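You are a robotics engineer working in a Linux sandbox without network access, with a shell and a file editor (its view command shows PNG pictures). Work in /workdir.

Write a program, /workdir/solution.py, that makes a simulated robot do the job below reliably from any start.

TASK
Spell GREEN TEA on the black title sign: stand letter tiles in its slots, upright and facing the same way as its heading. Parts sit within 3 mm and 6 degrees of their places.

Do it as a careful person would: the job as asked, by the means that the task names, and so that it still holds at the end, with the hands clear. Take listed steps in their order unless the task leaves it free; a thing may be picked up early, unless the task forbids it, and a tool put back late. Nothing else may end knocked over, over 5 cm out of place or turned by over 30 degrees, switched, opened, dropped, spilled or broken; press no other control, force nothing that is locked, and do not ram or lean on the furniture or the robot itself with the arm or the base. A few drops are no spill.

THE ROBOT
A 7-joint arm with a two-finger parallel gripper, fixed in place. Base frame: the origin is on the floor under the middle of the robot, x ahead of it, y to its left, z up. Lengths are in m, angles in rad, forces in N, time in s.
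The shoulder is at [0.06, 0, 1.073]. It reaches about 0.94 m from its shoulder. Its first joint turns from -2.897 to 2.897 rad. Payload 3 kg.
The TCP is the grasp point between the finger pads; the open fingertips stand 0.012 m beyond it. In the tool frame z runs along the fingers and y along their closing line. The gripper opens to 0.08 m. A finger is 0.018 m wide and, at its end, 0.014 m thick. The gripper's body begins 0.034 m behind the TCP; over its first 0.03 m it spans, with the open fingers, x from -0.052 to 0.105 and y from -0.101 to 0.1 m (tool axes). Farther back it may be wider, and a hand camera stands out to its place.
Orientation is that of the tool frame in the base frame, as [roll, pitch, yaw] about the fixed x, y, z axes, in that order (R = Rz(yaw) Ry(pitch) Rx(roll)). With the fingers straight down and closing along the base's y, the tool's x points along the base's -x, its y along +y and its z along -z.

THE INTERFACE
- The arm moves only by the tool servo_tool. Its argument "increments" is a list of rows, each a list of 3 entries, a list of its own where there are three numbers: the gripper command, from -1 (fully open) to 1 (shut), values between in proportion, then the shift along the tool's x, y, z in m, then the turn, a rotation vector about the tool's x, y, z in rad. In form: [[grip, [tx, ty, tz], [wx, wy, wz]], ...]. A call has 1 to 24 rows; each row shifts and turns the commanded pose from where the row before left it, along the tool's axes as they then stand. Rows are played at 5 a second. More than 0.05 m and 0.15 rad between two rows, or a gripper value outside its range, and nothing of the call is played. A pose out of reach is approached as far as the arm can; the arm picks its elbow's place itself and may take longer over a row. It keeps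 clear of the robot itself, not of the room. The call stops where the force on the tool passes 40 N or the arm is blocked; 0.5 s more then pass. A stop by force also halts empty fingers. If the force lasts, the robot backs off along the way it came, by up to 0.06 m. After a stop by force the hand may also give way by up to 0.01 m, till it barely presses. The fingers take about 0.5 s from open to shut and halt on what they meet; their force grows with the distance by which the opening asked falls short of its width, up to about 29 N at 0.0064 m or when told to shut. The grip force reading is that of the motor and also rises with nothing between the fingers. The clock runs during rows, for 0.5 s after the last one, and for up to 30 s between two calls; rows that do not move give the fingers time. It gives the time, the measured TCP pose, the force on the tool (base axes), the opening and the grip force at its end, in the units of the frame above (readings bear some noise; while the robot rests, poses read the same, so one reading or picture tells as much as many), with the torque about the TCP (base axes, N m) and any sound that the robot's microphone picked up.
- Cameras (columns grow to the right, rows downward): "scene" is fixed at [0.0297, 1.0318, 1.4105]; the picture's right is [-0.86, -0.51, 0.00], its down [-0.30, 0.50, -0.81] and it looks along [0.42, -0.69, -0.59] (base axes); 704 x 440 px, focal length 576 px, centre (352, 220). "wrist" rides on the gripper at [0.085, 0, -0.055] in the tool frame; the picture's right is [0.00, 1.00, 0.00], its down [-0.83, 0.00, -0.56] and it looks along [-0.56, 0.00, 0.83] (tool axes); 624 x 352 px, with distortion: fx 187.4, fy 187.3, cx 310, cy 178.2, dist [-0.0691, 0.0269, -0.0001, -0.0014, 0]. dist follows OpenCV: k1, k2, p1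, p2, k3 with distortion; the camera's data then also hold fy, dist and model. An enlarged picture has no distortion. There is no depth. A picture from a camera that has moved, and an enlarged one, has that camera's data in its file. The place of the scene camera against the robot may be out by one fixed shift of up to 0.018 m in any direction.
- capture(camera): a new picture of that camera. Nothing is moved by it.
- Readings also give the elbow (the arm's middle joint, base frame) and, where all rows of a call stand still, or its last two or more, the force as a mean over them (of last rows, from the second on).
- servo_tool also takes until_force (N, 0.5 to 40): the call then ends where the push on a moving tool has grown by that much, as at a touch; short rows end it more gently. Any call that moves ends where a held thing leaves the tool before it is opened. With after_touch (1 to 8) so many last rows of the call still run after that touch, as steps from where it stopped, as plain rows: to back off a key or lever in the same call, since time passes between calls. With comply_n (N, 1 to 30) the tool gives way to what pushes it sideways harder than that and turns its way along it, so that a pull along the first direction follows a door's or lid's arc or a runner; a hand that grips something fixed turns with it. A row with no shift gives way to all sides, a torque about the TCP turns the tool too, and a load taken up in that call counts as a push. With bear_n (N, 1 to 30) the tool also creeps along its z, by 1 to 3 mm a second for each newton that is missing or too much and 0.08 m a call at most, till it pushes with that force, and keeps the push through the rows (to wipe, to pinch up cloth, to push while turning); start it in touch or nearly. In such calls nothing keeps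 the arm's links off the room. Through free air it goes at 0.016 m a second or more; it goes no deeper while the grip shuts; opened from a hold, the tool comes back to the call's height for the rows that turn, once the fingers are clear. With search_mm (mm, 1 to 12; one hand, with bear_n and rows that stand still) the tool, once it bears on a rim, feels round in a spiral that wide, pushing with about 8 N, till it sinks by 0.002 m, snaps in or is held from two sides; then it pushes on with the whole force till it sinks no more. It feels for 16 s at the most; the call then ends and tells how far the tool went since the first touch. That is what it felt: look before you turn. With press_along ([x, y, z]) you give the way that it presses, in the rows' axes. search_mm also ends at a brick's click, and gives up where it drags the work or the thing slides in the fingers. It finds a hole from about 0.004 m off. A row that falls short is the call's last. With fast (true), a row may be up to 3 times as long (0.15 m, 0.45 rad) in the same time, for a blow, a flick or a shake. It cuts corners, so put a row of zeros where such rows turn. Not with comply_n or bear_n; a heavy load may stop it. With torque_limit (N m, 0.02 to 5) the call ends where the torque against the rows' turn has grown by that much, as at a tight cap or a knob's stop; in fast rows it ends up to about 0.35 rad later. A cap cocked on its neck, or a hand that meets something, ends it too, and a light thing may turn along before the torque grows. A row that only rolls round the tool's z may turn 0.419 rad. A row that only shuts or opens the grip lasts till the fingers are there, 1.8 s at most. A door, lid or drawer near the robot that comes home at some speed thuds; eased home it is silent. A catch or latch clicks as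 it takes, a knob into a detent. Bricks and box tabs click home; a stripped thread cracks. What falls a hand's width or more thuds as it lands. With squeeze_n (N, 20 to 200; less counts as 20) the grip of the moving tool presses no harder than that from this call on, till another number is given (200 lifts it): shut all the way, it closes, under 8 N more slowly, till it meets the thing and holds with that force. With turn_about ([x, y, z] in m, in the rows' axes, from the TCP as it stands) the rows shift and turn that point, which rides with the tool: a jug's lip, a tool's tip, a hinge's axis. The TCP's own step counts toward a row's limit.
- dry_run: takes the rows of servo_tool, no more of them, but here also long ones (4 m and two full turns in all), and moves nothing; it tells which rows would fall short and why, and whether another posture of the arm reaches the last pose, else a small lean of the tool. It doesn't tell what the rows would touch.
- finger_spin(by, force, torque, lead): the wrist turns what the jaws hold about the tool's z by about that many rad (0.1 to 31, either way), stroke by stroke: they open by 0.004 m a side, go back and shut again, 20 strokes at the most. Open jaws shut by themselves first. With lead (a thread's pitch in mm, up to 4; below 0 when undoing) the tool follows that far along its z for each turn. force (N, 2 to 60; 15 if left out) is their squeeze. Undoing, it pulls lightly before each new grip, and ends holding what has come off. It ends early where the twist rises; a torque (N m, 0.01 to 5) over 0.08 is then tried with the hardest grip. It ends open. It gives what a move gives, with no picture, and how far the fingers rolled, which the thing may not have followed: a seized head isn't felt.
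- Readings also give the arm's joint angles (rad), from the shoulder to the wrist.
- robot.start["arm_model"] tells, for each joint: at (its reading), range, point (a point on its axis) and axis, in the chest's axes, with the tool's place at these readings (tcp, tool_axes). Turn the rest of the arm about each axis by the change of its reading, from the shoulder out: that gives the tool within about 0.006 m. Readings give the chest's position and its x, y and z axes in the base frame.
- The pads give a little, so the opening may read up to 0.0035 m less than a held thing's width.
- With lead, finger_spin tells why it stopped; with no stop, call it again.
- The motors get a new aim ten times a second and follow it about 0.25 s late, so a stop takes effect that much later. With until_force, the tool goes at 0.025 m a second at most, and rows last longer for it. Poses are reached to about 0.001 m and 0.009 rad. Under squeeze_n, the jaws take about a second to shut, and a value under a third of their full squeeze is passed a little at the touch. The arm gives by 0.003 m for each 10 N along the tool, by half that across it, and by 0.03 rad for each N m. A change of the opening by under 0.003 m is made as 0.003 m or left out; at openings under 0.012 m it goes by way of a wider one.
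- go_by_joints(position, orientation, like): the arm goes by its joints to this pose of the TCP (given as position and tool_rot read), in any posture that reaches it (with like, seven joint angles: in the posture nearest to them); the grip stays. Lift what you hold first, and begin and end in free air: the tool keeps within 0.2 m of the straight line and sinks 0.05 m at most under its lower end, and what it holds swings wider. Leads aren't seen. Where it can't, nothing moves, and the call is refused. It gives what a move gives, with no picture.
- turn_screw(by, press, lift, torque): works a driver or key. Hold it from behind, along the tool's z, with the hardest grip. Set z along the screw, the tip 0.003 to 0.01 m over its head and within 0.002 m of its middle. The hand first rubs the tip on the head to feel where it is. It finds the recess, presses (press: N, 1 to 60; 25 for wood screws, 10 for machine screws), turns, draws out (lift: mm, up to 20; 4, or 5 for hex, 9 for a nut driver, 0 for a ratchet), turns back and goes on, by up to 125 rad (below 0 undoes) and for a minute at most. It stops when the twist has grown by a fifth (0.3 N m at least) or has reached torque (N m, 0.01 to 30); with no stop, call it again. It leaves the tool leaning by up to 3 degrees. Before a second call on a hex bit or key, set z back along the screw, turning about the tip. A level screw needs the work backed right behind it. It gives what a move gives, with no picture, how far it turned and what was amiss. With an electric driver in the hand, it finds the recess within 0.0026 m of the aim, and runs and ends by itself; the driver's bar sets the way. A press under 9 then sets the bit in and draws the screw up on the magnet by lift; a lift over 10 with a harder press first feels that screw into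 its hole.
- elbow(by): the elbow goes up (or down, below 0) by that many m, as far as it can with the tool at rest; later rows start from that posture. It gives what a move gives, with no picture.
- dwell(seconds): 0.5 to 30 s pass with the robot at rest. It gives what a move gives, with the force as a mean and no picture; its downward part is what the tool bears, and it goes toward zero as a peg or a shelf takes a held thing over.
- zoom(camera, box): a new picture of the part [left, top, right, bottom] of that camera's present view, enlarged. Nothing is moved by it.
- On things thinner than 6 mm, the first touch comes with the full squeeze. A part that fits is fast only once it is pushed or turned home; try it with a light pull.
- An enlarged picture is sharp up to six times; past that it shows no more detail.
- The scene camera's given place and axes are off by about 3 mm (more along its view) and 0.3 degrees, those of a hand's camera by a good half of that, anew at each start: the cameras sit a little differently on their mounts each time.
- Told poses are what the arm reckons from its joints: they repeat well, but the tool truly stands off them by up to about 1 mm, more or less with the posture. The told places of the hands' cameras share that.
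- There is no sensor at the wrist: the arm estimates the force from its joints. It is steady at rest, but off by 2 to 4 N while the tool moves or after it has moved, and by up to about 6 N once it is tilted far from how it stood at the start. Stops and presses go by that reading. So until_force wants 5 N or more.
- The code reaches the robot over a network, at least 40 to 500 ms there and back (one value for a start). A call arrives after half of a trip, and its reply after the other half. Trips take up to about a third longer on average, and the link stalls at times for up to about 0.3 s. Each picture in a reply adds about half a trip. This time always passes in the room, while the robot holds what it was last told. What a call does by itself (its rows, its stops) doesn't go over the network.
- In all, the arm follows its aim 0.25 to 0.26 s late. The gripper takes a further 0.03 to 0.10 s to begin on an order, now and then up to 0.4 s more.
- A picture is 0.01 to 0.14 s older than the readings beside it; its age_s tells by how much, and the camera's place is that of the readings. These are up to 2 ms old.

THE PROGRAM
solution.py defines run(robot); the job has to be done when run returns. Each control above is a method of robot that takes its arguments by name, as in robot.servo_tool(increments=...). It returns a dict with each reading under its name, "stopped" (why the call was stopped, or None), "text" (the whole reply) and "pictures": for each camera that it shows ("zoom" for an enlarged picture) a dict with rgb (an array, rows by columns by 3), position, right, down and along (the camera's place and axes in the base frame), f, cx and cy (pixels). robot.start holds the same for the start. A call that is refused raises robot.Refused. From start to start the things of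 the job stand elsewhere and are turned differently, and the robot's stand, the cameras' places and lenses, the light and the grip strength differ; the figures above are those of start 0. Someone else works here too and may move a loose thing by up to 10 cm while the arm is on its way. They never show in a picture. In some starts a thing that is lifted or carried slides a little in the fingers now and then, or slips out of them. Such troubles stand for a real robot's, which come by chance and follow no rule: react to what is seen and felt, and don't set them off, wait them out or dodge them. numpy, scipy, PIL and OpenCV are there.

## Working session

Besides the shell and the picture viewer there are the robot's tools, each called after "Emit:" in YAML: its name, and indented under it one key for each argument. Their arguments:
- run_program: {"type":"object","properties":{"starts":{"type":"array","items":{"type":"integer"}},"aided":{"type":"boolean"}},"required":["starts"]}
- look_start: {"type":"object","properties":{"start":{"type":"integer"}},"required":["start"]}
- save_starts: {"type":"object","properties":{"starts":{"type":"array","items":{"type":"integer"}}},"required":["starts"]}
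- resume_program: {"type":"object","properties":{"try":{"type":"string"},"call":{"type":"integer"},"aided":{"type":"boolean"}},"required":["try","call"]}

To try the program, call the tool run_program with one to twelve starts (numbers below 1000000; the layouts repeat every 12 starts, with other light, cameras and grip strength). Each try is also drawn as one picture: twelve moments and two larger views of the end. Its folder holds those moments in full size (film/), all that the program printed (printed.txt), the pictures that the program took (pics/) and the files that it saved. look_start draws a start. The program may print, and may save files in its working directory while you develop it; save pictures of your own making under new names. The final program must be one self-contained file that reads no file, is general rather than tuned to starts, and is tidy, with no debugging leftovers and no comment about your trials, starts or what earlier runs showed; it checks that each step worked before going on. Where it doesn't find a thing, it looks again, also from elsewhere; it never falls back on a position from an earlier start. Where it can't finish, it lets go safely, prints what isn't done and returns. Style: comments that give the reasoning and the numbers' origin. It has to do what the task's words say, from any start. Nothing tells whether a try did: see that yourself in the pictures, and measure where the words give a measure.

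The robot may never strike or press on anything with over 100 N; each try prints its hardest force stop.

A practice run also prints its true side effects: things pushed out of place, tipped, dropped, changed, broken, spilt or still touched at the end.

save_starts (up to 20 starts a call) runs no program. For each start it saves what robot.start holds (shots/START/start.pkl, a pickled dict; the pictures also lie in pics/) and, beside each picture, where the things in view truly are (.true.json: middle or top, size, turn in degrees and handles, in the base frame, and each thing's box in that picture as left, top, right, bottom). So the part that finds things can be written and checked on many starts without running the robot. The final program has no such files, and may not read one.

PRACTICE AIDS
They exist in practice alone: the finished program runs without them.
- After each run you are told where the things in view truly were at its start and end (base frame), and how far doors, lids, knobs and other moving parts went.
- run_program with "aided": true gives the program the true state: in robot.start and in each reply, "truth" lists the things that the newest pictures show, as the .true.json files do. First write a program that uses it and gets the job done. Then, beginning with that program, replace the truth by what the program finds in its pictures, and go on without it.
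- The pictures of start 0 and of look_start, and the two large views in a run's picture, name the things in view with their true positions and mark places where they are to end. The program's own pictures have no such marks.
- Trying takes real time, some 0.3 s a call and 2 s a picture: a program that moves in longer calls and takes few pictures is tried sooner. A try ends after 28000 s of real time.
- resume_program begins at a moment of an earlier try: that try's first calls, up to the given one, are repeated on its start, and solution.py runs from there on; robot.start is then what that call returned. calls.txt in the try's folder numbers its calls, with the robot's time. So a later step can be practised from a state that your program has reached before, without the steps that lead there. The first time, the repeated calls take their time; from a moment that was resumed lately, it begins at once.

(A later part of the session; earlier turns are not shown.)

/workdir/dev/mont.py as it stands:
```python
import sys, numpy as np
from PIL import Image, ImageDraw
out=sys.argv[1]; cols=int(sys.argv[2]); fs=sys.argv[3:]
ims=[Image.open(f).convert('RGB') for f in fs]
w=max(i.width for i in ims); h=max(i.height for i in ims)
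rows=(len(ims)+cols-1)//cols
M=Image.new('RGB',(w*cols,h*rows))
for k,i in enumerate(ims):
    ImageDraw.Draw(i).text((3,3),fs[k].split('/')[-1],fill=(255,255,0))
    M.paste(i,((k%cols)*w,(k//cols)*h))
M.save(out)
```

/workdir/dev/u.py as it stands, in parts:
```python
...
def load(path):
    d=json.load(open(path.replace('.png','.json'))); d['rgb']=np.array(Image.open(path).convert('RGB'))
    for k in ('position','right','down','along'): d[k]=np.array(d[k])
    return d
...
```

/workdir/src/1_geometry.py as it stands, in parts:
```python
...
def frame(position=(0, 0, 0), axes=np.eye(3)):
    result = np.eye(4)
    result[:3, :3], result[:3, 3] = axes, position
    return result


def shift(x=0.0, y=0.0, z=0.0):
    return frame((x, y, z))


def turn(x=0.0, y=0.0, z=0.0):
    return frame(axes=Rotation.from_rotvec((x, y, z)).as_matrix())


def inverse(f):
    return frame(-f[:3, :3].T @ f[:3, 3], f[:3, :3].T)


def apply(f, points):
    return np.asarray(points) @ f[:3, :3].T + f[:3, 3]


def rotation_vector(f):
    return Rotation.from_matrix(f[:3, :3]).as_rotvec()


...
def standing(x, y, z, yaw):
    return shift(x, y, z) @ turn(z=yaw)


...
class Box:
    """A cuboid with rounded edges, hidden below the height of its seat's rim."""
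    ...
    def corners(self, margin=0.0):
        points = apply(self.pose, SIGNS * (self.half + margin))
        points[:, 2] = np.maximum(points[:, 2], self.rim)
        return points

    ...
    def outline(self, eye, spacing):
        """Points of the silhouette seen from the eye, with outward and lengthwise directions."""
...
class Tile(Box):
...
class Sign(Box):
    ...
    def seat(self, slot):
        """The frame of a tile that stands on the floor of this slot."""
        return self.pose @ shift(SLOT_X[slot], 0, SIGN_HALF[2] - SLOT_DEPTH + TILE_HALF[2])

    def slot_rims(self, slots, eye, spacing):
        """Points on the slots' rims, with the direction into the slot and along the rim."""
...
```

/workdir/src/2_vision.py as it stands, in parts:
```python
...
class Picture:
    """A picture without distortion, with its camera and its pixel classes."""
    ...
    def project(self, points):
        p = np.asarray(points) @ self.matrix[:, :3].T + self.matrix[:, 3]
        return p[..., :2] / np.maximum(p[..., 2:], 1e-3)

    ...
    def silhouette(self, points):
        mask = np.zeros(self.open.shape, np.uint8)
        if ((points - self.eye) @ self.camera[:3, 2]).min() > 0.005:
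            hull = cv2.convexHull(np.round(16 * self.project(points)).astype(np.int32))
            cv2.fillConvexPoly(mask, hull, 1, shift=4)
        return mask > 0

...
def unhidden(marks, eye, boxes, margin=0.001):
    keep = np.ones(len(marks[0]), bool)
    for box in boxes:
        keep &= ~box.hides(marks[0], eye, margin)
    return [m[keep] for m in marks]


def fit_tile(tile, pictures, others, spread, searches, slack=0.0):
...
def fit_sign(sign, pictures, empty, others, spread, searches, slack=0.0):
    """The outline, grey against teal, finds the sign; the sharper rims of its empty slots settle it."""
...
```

```bash
cd /workdir && python -c "
import pickle,numpy as np
for run in ['005_start6','004_start0']:
  L=pickle.load(open(f'runs/{run}/log.pkl','rb'))
  for i,r in enumerate(L):
    if 'tag' in r:
        z=r['pictures']['zoom']; print(i,r['tag'],z['rgb'].shape,z['f'],z['cx'],z['cy'],np.round(r['arm'][0],4), r['text'][:60].replace('\n',' '))
"; sed -n 46,200p runs/005_start6/solution.py; python - <<'E'
import pickle
T=pickle.load(open('/workdir/dev/truth6.pkl','rb'))
for t in T: print(t['name'],t['centre'],t['yaw'],t['size'])
E
```

```text
14 tile (350, 624, 3) 315.8 311.3 207.5 [0.2532 0.583  0.9563] 1.69 times; it has an f, cx and cy of its own
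19 held (350, 624, 3) 422.4 311.2 41.5 [0.5028 0.5131 0.9384] 2.25 times; it has an f, cx and cy of its own
20 slot (350, 624, 3) 285.5 310.9 220.5 [0.5028 0.5131 0.9384] 1.52 times; it has an f, cx and cy of its own
22 slot (350, 624, 3) 285.5 310.9 220.5 [0.4632 0.4546 0.9382] 1.52 times; it has an f, cx and cy of its own
24 hover (350, 624, 3) 422.4 311.2 41.5 [0.4829 0.484  0.8879] 2.25 times; it has an f, cx and cy of its own
28 after (350, 624, 3) 422.4 311.2 41.5 [0.4833 0.4841 0.8884] 2.25 times; it has an f, cx and cy of its own
33 after (350, 624, 3) 422.4 311.2 41.5 [0.4833 0.4844 0.888 ] 2.25 times; it has an f, cx and cy of its own
38 after (350, 624, 3) 422.4 311.2 41.5 [0.4822 0.4837 0.8877] 2.25 times; it has an f, cx and cy of its own
43 after (350, 624, 3) 422.4 311.2 41.5 [0.4832 0.485  0.8883] 2.25 times; it has an f, cx and cy of its own
48 after (350, 624, 3) 422.4 311.2 41.5 [0.4826 0.4832 0.8882] 2.25 times; it has an f, cx and cy of its own
53 after (350, 624, 3) 422.4 311.2 41.5 [0.4835 0.4829 0.8879] 2.25 times; it has an f, cx and cy of its own
58 after (350, 624, 3) 422.4 311.2 41.5 [0.483  0.484  0.8876] 2.25 times; it has an f, cx and cy of its own
63 after (350, 624, 3) 422.4 311.2 41.5 [0.4842 0.484  0.8875] 2.25 times; it has an f, cx and cy of its own
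68 after (350, 624, 3) 422.4 311.2 41.5 [0.4817 0.4852 0.8882] 2.25 times; it has an f, cx and cy of its own
73 after (350, 624, 3) 422.4 311.2 41.5 [0.4856 0.4822 0.8875] 2.25 times; it has an f, cx and cy of its own
78 after (350, 624, 3) 422.4 311.2 41.5 [0.4807 0.4861 0.888 ] 2.25 times; it has an f, cx and cy of its own
        rep=s.r.zoom(camera=cam,box=list(box)); rep['tag']=tag; rep['arm']=(s.p,s.R); s.log.append(rep); return rep

def run(robot):
    a=Arm(robot)
    T=robot.start['truth']
    sign=[t for t in T if t['name']=='title sign'][0]
    c=np.array(sign['centre']); yaw=np.radians(sign['yaw'])
    ex=np.array([np.cos(yaw),np.sin(yaw),0]); ey=np.array([-ex[1],ex[0],0])
    tile=[t for t in T if t['name']=='letter m tile'][0]
    tc=np.array(tile['centre']); ty=np.radians(tile['yaw'])
    R=down(ty)
    a.grip(0.036)
    a.move(tc+[0,0,0.12],R,rest=0)
    for i in range(3): a.move(a.cp,rest=1)
    for i in range(4): a.move(a.cp+[0.0003,0,0],rest=1)
    for i in range(4): a.move(a.cp-[0.0003,0,0],rest=1)
    a.zoom([200,60,420,260],tag='tile')
    a.move(tc+[0,0,0.018],R,step=0.015)
    a.grip(0.0)
    a.move(tc+[0,0,0.12],R,step=0.02)
    R=down(yaw)
    s=c-ex*0.031
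    a.move(s+[0,0,0.12]+0.035*ey,R)
    a.zoom([230,160,390,310],tag='held')
    a.zoom([180,40,440,260],tag='slot')
    a.move(s+[0,0,0.12]-0.035*ey,R)
    a.zoom([180,40,440,260],tag='slot')
    z0=np.array([0,0,0.018+0.047])
    for d in [(0,0),(0,1),(0,-1),(0,2),(0,-2),(1,0),(-1,0),(2,0),(-2,0),(3,0),(-3,0)]:
        q=s+z0+(d[0]*ex+d[1]*ey)*0.001
        print('--',d)
        a.move(q+[0,0,0.005],R)
        if d==(0,0): a.zoom([230,160,390,310],tag='hover')
        r=a.move(q-[0,0,0.02],R,step=0.003,until_force=6,rest=0)
        if d==(0,0): print(r['text'])
        a.move(a.cp,rest=1)
        a.move(np.r_[a.cp[:2],q[2]+0.005],R,step=0.008)
        r=a.zoom([230,160,390,310],tag='after'); print([ (t['centre'],t['yaw']) for t in r['truth'] if t['name'] in('title sign','letter m tile')])
    # stand on the table
    a.move(a.cp+[0,0,0.05]); q=s-ey*0.085
    a.move(np.r_[q[:2],0.87]); a.move(np.r_[q[:2],0.84],step=0.003,until_force=6,rest=0)
    a.grip(0.036); a.move(np.r_[q[:2],0.96]); a.grip(0.08)
    # slide the sign
    g=c+ex*0.1
    a.move(np.r_[g[:2],0.92],R); a.move(np.r_[g[:2],0.824],step=0.015); a.grip(0)
    a.move(a.cp+0.03*ey,step=0.005,until_force=15)
    a.move(a.cp,rot([0,0,0.2])@R,turn=0.03,until_force=15)
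    a.move(np.r_[g[:2],0.824],R,step=0.005,turn=0.03,until_force=15)
    a.move(a.cp+0.03*ex,step=0.005,until_force=15)
    a.grip(0.08); a.move(a.cp+[0,0,0.12])
    pickle.dump(a.log,open('log.pkl','wb'))
title sign [0.509, 0.467, 0.818] -34.0 [0.39, 0.062, 0.036]
letter g tile [0.738, 0.193, 0.836] -21.0 [0.036, 0.014, 0.058]
letter r tile [0.257, 0.673, 0.836] -35.0 [0.036, 0.014, 0.058]
letter e tile [0.214, 0.61, 0.836] -35.0 [0.036, 0.014, 0.058]
letter e tile [0.296, 0.646, 0.836] -35.0 [0.036, 0.014, 0.058]
letter n tile [0.711, 0.122, 0.836] -21.0 [0.036, 0.014, 0.058]
letter t tile [0.134, 0.62, 0.829] 147.0 [0.036, 0.014, 0.058]
letter e tile [0.65, 0.227, 0.836] -21.0 [0.036, 0.014, 0.058]
letter a tile [0.623, 0.156, 0.836] -21.0 [0.036, 0.014, 0.058]
letter m tile [0.253, 0.583, 0.836] -35.0 [0.036, 0.014, 0.058]
oak letter rack [0.236, 0.641, 0.808] -35.0 [0.152, 0.13, 0.016]
letter s tile [0.219, 0.699, 0.836] -35.0 [0.036, 0.014, 0.058]
bottle cap [0.284, 0.798, 0.916] -35.0 [0.023, 0.023, 0.033]
bitters bottle [0.284, 0.798, 0.865] -35.0 [0.044, 0.044, 0.129]
letter k tile [0.667, 0.139, 0.836] -21.0 [0.036, 0.014, 0.058]
walnut letter rack [0.681, 0.175, 0.808] -21.0 [0.152, 0.13, 0.016]
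letter l tile [0.694, 0.21, 0.836] -21.0 [0.036, 0.014, 0.058]
shot glass [0.891, 0.212, 0.83] -45.0 [0.05, 0.049, 0.06]
small shaker cap [0.876, 0.503, 0.934] -67.0 [0.038, 0.038, 0.025]
shaker strainer top [0.876, 0.503, 0.911] -67.0 [0.073, 0.071, 0.046]
highball glass [0.757, 0.616, 0.887] -45.0 [0.059, 0.058, 0.146]
bottle cap [0.506, 0.839, 1.112] -57.0 [0.03, 0.03, 0.024]
green liqueur bottle [0.506, 0.839, 0.967] -57.0 [0.078, 0.078, 0.307]
```

```bash
cd /workdir && cat > dev/t2.py <<'E'
import sys,pickle,time
exec(open('/workdir/src/1_geometry.py').read()+open('/workdir/src/2_vision.py').read())
np.set_printoptions(precision=2,suppress=True,linewidth=200)
L=pickle.load(open('/workdir/runs/005_start6/log.pkl','rb'))
def pic(i):
    p=Picture(L[i]['pictures']['zoom']); tool=frame(*L[i]['arm']); return p,tool
def fingers(tool,w):
    return [Box(tool@shift(0,s*(w/2+0.011),-0.02),np.array([0.011,0.012,0.034])) for s in (-1,1)]
def draw(p,marks,name):
    im=np.clip(p.rgb*80,0,255).astype(np.uint8)[...,::-1].copy(); im[~p.open]//=2
    im=cv2.resize(im,None,fx=2,fy=2)
    for m in marks:
        for u,v in p.project(m): cv2.circle(im,(int(2*u+1),int(2*v+1)),1,(0,0,255),-1)
    cv2.imwrite(name,im)
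for i in (19,24,28,33,53,78):
    p,tool=pic(i)
    F=fingers(tool,0.014)
    t=Tile(tool@turn(x=np.pi)@shift(0,0,-0.018))
    sh=fit_tile(t,[p],F,[0.004,0.003,0.004,0.01,0.1,0.01],(0.004,0.002,0.001,0.0005))
    rel=inverse(tool@turn(x=np.pi))@t.pose
    print(i,round(sh,2),1000*rel[:3,3],np.degrees(rotation_vector(rel)),'foot',1000*apply(rel,(0,0,-0.029)))
    if i==19:
        draw(p,[unhidden(t.outline(p.eye,0.0015),p.eye,F)[0]],'dev/a.png'); hold=inverse(tool)@t.pose
P=[]
for i in (20,22):
    p,tool=pic(i)
    for b in fingers(tool,0.014)+[Tile(tool@hold)]: p.open&=~p.silhouette(b.corners(0.001))
    P.append(p)
for sl in ([3],[2,3,4],range(8)):
    s=Sign(standing(0.509,0.467,0.818,np.radians(-34)))
    sh=fit_sign(s,P,sl,[],[0.01,0.01,0.004,0.002,0.002,0.05],(0.005,0.003,0.0015,0.001))
    print(sl,sh,1000*s.seat(3)[:3,3],np.degrees(rotation_vector(s.pose)))
    tool=pic(24)[1]; print('foot in slot frame',1000*apply(inverse(s.seat(3))@tool@hold,(0,0,-0.029)))
draw(P[0],[s.outline(P[0].eye,0.004)[0],s.slot_rims(range(8),P[0].eye,0.002)[0]],'dev/b.png')
E
python dev/t2.py; python dev/mont.py dev/m.png 1 dev/a.png dev/b.png; grep -A3 -e '^--' runs/005_start6/printed.txt | cut -c1-150 | grep -v '^--$' | head -50
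```

```text
19 0.97 [  0.91   0.84 -19.24] [ 0.03  0.01 -0.03] foot [  0.9    0.85 -48.24]
24 0.98 [  0.55   1.15 -19.01] [-0.02  0.05 -0.01] foot [  0.53   1.13 -48.01]
28 0.98 [  0.65   0.98 -19.44] [-0.11  0.05 -0.  ] foot [  0.62   0.93 -48.44]
33 0.99 [  0.43   1.12 -19.25] [-0.05  0.07  0.  ] foot [  0.39   1.1  -48.25]
53 0.99 [  0.53   1.21 -18.87] [-0.14 -0.05  0.01] foot [  0.56   1.14 -47.87]
78 1.0 [  0.4    1.03 -18.88] [-0.01  0.12  0.  ] foot [  0.34   1.02 -47.88]
[3] 0.984251968503937 [485.14 484.34 850.27] [  0.02   0.01 -34.3 ]
foot in slot frame [ -0.76  -0.66 -10.61]
[2, 3, 4] 0.9823788546255506 [485.06 484.35 850.34] [  0.02  -0.02 -34.31]
foot in slot frame [ -0.69  -0.62 -10.68]
range(0, 8) 0.9732824427480916 [484.98 484.39 850.25] [  0.01  -0.04 -34.29]
foot in slot frame [ -0.61  -0.61 -10.59]
-- (0, 0)
move [0.4833 0.4843 0.888 ] err [-0.4 -0.3 -0.1] [ 0.5 -0.3  2.4] None [-2.0, 0.1, 0.6] [0.02, -0.25, -0.03] 0.0139 [ 0.88  0.51 -0.04  1.85  0.02  0.
move [0.4833 0.4843 0.863 ] err [0.3 0.1 6.4] [ 0.5 -0.3  2.4] stopped in row 9: the force on the tool changed by as much as was asked; the commanded 
clock: 30.3
-- (0, 1)
move [0.4839 0.4852 0.888 ] err [-0.6 -1.1  0.3] [ 0.5 -0.3  2.4] None [-1.9, -0.7, -0.1] [0.05, -0.2, -0.04] 0.0139 [ 0.87  0.51 -0.02  1.85  0.02  0
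move [0.4839 0.4852 0.863 ] err [ 0.2 -0.6  6.4] [ 0.5 -0.3  2.4] stopped in row 9: the force on the tool changed by as much as was asked; the command
move [0.4841 0.4846 0.8694] err [-0.1  0.   0. ] [0. 0. 0.] None [-1.6, -0.3, 1.6] [-0.03, -0.11, -0.05] 0.0139 [ 0.87  0.54 -0.02  1.85  0.02  0.75 -
-- (0, -1)
move [0.4827 0.4835 0.888 ] err [-0.3 -0.1 -0.3] [-0.5  0.3 -7.6] None [-1.7, -0.5, -0.4] [0.16, -0.1, -0.04] 0.0139 [ 0.87  0.51 -0.02  1.86  0.01  0
move [0.4827 0.4835 0.863 ] err [0.2 0.7 6.3] [-0.5  0.3 -7.6] stopped in row 9: the force on the tool changed by as much as was asked; the commanded 
move [0.4829 0.4842 0.8693] err [-0.1 -0.1  0. ] [ 3.5 -2.4  1. ] None [0.8, 2.2, 0.5] [0.16, -0.26, -0.02] 0.0139 [ 0.86  0.54 -0.01  1.86  0.01  0.7
-- (0, 2)
move [0.4844 0.486  0.888 ] err [-1.  -0.8 -0.1] [ 3.  -2.   1.4] None [-1.8, -1.6, 0.1] [0.03, -0.28, 0.02] 0.0139 [ 0.86  0.51 -0.    1.85  0.    0.
move [0.4844 0.486  0.863 ] err [-1.2 -1.  19.2] [ 1.3 -0.9  1.4] stopped in row 5: the force on the tool changed by as much as was asked; the command
move [0.4832 0.485  0.8822] err [0. 0. 0.] [0. 0. 0.] None [-1.4, -1.5, 0.3] [0.05, -0.2, 0.01] 0.0139 [ 0.86  0.52 -0.    1.85  0.    0.77 -1.7 ] 49.
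-- (0, -2)
move [0.4822 0.4827 0.888 ] err [0.5 0.3 0.2] [-3.   2.   1.4] None [-1.6, -1.6, -0.9] [0.2, -0.17, -0.13] 0.0139 [ 0.85  0.51 -0.    1.85  0.    0.79
move [0.4822 0.4827 0.863 ] err [0.8 1.2 6.2] [0.6 2.  0.4] stopped in row 9: the force on the tool changed by as much as was asked; the commanded pos
move [0.483  0.4839 0.8692] err [-0.2 -0.2  0. ] [ 2.4 -4.  -0. ] None [0.5, 0.6, -0.4] [0.31, -0.25, 0.0] 0.0139 [ 0.85  0.54  0.    1.86  0.    0.74
-- (1, 0)
move [0.4841 0.4838 0.888 ] err [-0.8 -1.3  0.1] [1.1 0.5 1.4] None [-1.9, -2.2, 0.0] [0.17, -0.27, -0.06] 0.0139 [ 0.84  0.5   0.01  1.86 -0.    0.78
move [0.4841 0.4838 0.863 ] err [-0.6 -0.4  6.2] [1.1 0.5 1.4] stopped in row 9: the force on the tool changed by as much as was asked; the commanded 
move [0.4835 0.4834 0.8692] err [0.1 0.  0. ] [0. 0. 0.] None [-1.8, -1.2, 1.8] [0.15, -0.14, -0.03] 0.0139 [ 0.84  0.54  0.01  1.86 -0.01  0.75 -1.7 
-- (-1, 0)
move [0.4825 0.4849 0.888 ] err [ 0.2 -1.  -0.2] [1.1 0.5 1.4] None [-1.0, -0.8, 0.5] [-0.03, 0.0, 0.14] 0.0139 [ 0.84  0.51  0.02  1.85 -0.01  0.78 -
move [0.4825 0.4849 0.863 ] err [ 0.6 -0.9  6.3] [1.1 0.5 1.4] stopped in row 9: the force on the tool changed by as much as was asked; the commanded 
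move [0.4831 0.484  0.8693] err [0. 0. 0.] [0. 0. 0.] None [-0.7, -0.3, 0.2] [-0.1, -0.11, -0.1] 0.0139 [ 0.83  0.54  0.02  1.85 -0.01  0.75 -1.69] 67
-- (2, 0)
move [0.485  0.4832 0.888 ] err [-0.3  0.5 -0.8] [-3.  -1.6 -5.6] None [-1.3, 0.0, -0.8] [-0.03, -0.23, 0.06] 0.0139 [ 0.83  0.51  0.02  1.85 -0.02  0
move [0.485  0.4832 0.863 ] err [-0.5  0.7 18.9] [-3.  -1.6 -5.6] stopped in row 5: the force on the tool changed by as much as was asked; the command
move [0.4845 0.4839 0.8819] err [0. 0. 0.] [0. 0. 0.] None [-0.4, 0.1, -0.2] [-0.05, -0.02, -0.02] 0.0139 [ 0.83  0.52  0.02  1.85 -0.02  0.78 -1.68] 
-- (-2, 0)
move [0.4816 0.4855 0.888 ] err [-0.  -0.4  0.4] [-3.  -1.6  3.4] None [-0.9, 0.6, -0.3] [-0.11, -0.09, -0.03] 0.0139 [ 0.83  0.51  0.03  1.85 -0.02  
move [0.4816 0.4855 0.863 ] err [ 0.1 -0.1 20.2] [-3.  -1.6  3.4] stopped in row 4: the force on the tool changed by as much as was asked; the command
move [0.4817 0.4854 0.8832] err [0. 0. 0.] [0. 0. 0.] None [-0.6, 0.1, 0.1] [-0.07, -0.04, -0.07] 0.0139 [ 0.83  0.52  0.03  1.85 -0.03  0.78 -1.68] 7
-- (3, 0)
move [0.4858 0.4827 0.888 ] err [-0.3 -0.5 -0.2] [-0.2  2.5 -1.6] None [-1.2, 0.0, 0.1] [0.05, -0.18, 0.05] 0.0139 [ 0.82  0.51  0.03  1.85 -0.02  0.7
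move [0.4858 0.4827 0.863 ] err [-0.1 -0.4 20.3] [-0.2  2.5 -3.6] stopped in row 5: the force on the tool changed by as much as was asked; the command
move [0.4857 0.4823 0.8833] err [0.  0.1 0. ] [ 0.8 -0.6  2. ] None [-0.8, -0.2, 1.2] [-0.08, -0.18, 0.01] 0.0139 [ 0.82  0.52  0.03  1.85 -0.02  0.78
-- (-3, 0)
move [0.4808 0.486  0.888 ] err [ 0.7 -0.4 -0.7] [-0.2  2.5 -1.6] None [-1.3, -0.7, 0.4] [0.08, -0.1, -0.01] 0.0139 [ 0.82  0.51  0.04  1.85 -0.02  0.
move [0.4808 0.486  0.863 ] err [ 0.2  0.5 20. ] [ 0.6  2.  -1.6] stopped in row 4: the force on the tool changed by as much as was asked; the command
move [0.481  0.4865 0.883 ] err [0. 0. 0.] [0. 0. 0.] None [-0.9, -0.9, 0.3] [0.05, -0.18, -0.04] 0.0139 [ 0.82  0.52  0.04  1.85 -0.02  0.78 -1.67] 8
```

View /workdir/dev/m.png

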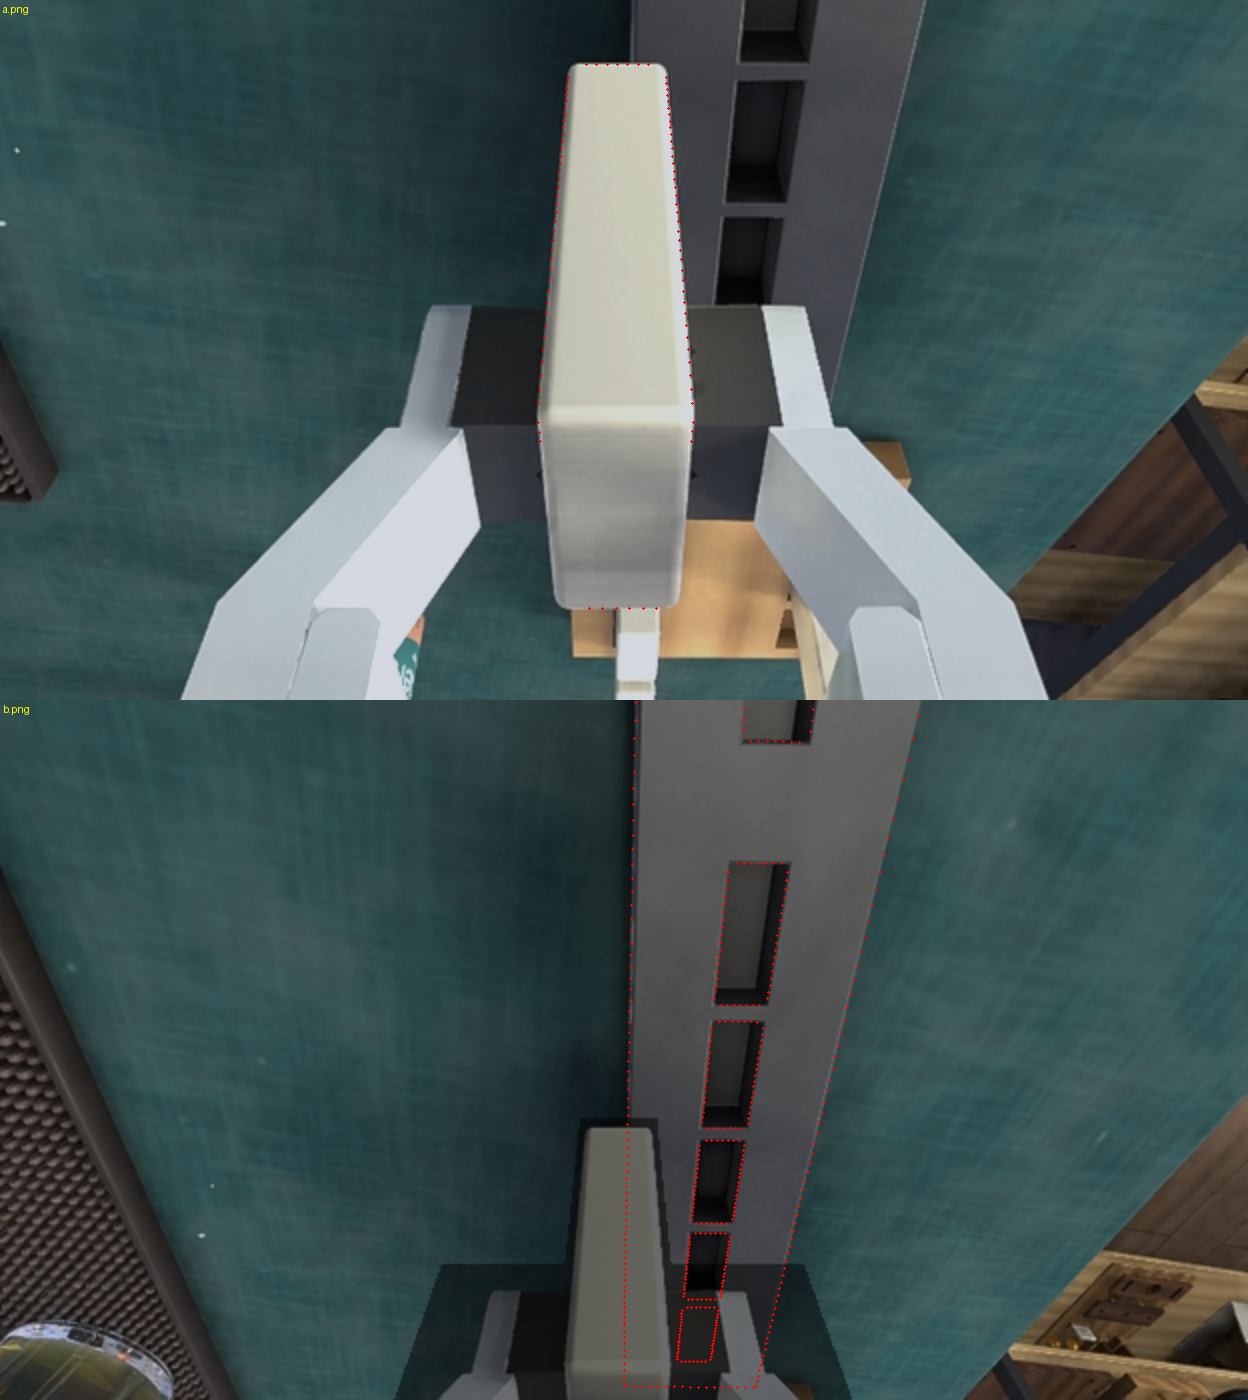

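```bash
cd /workdir && cat > dev/t3.py <<'E'
import pickle,cv2,numpy as np,string,collections
from scipy import ndimage
C=pickle.load(open('dev/crops.pkl','rb'))
def pattern_of(ink):
    rows,cols=np.nonzero(ink>0.5)
    c=cv2.resize(ink[rows.min():rows.max()+1,cols.min():cols.max()+1].astype(np.float32),(24,24),interpolation=cv2.INTER_AREA)
    c=cv2.GaussianBlur(c,(0,0),1.0); c=c-c.mean(); return c/np.linalg.norm(c)
def pats(th,font):
    P={}
    for l in string.ascii_uppercase:
        cv=np.zeros((170,170),np.uint8); cv2.putText(cv,l,(30,130),font,4,1,th); P[l]=pattern_of(cv)
    return P
def ink_of(c):
    c=c[5:-20,4:-4]
    paper=ndimage.grey_closing(c,(21,21)); ink=1-c/paper
    top=np.percentile(ink,95)
    ink=np.clip(ink/top,0,1); lab,n=ndimage.label(ink>0.5); big=np.bincount(lab.ravel())[1:].argmax()+1
    return ink*ndimage.binary_dilation(lab==big,iterations=3),top
for th,font in ((14,0),(18,0),(22,0),(14,2)):
    P=pats(th,font); print('th',th,font); tot=0;bad=0
    for k in sorted(C):
        res=[];sc=[];mg=[];tops=[]
        for c in C[k]:
            ink,top=ink_of(c); p=pattern_of(ink); s={l:(p*q).sum() for l,q in P.items()}; b=max(s,key=s.get); res.append(b); sc.append(s[k.upper()]); mg.append(s[k.upper()]-max(v for l,v in s.items() if l!=k.upper())); tops.append(top)
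        print('  ',k,dict(collections.Counter(res)),np.round(np.percentile(sc,[5,50]),2),np.round(np.percentile(mg,[5,50]),2),np.round(np.percentile(tops,[5,50]),2))
P=pats(18,0)
M=np.vstack([np.hstack([P[k.upper()] for k in sorted(C)]),np.hstack([np.median([pattern_of(ink_of(c)[0]) for c in C[k]],0) for k in sorted(C)])])
cv2.imwrite('dev/m.png',cv2.resize(np.clip(128+M*2000,0,255).astype(np.uint8),None,fx=4,fy=4))
E
python dev/t3.py
```

```text
th 14 0
   a {'A': 7} [0.86 0.89] [0.65 0.68] [0.42 0.62]
   e {'E': 38, 'F': 3} [0.72 0.89] [-0.03  0.11] [0.36 0.52]
   g {'G': 8} [0.79 0.89] [0.06 0.09] [0.29 0.41]
   k {'K': 14} [0.83 0.93] [0.29 0.4 ] [0.36 0.55]
   l {'L': 13} [0.88 0.95] [0.23 0.26] [0.43 0.6 ]
   m {'M': 13} [0.8  0.84] [0.23 0.26] [0.3  0.53]
   n {'N': 10} [0.91 0.92] [0.22 0.25] [0.38 0.57]
   r {'R': 17} [0.8  0.91] [0.06 0.15] [0.39 0.59]
   s {'S': 14} [0.8  0.92] [0.32 0.36] [0.29 0.51]
   t {'T': 11} [0.91 0.98] [0.37 0.44] [0.41 0.64]
th 18 0
   a {'A': 7} [0.85 0.87] [0.66 0.68] [0.42 0.62]
   e {'E': 36, 'F': 4, 'L': 1} [0.73 0.89] [-0.06  0.11] [0.36 0.52]
   g {'G': 8} [0.78 0.88] [0.04 0.09] [0.29 0.41]
   k {'K': 14} [0.86 0.94] [0.3  0.41] [0.36 0.55]
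   l {'L': 13} [0.91 0.97] [0.26 0.29] [0.43 0.6 ]
   m {'M': 13} [0.77 0.82] [0.25 0.29] [0.3  0.53]
   n {'N': 10} [0.88 0.9 ] [0.19 0.23] [0.38 0.57]
   r {'R': 17} [0.85 0.9 ] [0.09 0.17] [0.39 0.59]
   s {'S': 14} [0.83 0.91] [0.27 0.31] [0.29 0.51]
   t {'T': 11} [0.93 0.97] [0.36 0.42] [0.41 0.64]
th 22 0
   a {'A': 7} [0.83 0.84] [0.6  0.63] [0.42 0.62]
   e {'E': 36, 'F': 4, 'L': 1} [0.71 0.83] [-0.08  0.1 ] [0.36 0.52]
   g {'G': 8} [0.71 0.81] [0.02 0.06] [0.29 0.41]
   k {'K': 14} [0.84 0.91] [0.28 0.39] [0.36 0.55]
   l {'L': 13} [0.9  0.94] [0.28 0.3 ] [0.43 0.6 ]
   m {'M': 13} [0.71 0.77] [0.25 0.29] [0.3  0.53]
   n {'N': 10} [0.81 0.83] [0.15 0.19] [0.38 0.57]
   r {'R': 17} [0.79 0.86] [0.09 0.18] [0.39 0.59]
   s {'S': 14} [0.8  0.85] [0.24 0.27] [0.29 0.51]
   t {'T': 11} [0.92 0.95] [0.34 0.39] [0.41 0.64]
th 14 2
   a {'A': 7} [0.76 0.79] [0.54 0.58] [0.42 0.62]
   e {'E': 36, 'F': 4, 'L': 1} [0.74 0.87] [-0.07  0.1 ] [0.36 0.52]
   g {'G': 8} [0.81 0.9 ] [0.07 0.11] [0.29 0.41]
   k {'K': 14} [0.81 0.93] [0.25 0.42] [0.36 0.55]
   l {'L': 13} [0.92 0.97] [0.24 0.27] [0.43 0.6 ]
   m {'M': 13} [0.7  0.76] [0.2  0.23] [0.3  0.53]
   n {'N': 10} [0.82 0.84] [0.14 0.17] [0.38 0.57]
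   r {'R': 17} [0.81 0.88] [0.09 0.19] [0.39 0.59]
   s {'S': 14} [0.82 0.9 ] [0.28 0.31] [0.29 0.51]
   t {'T': 11} [0.93 0.97] [0.31 0.36] [0.41 0.64]
```

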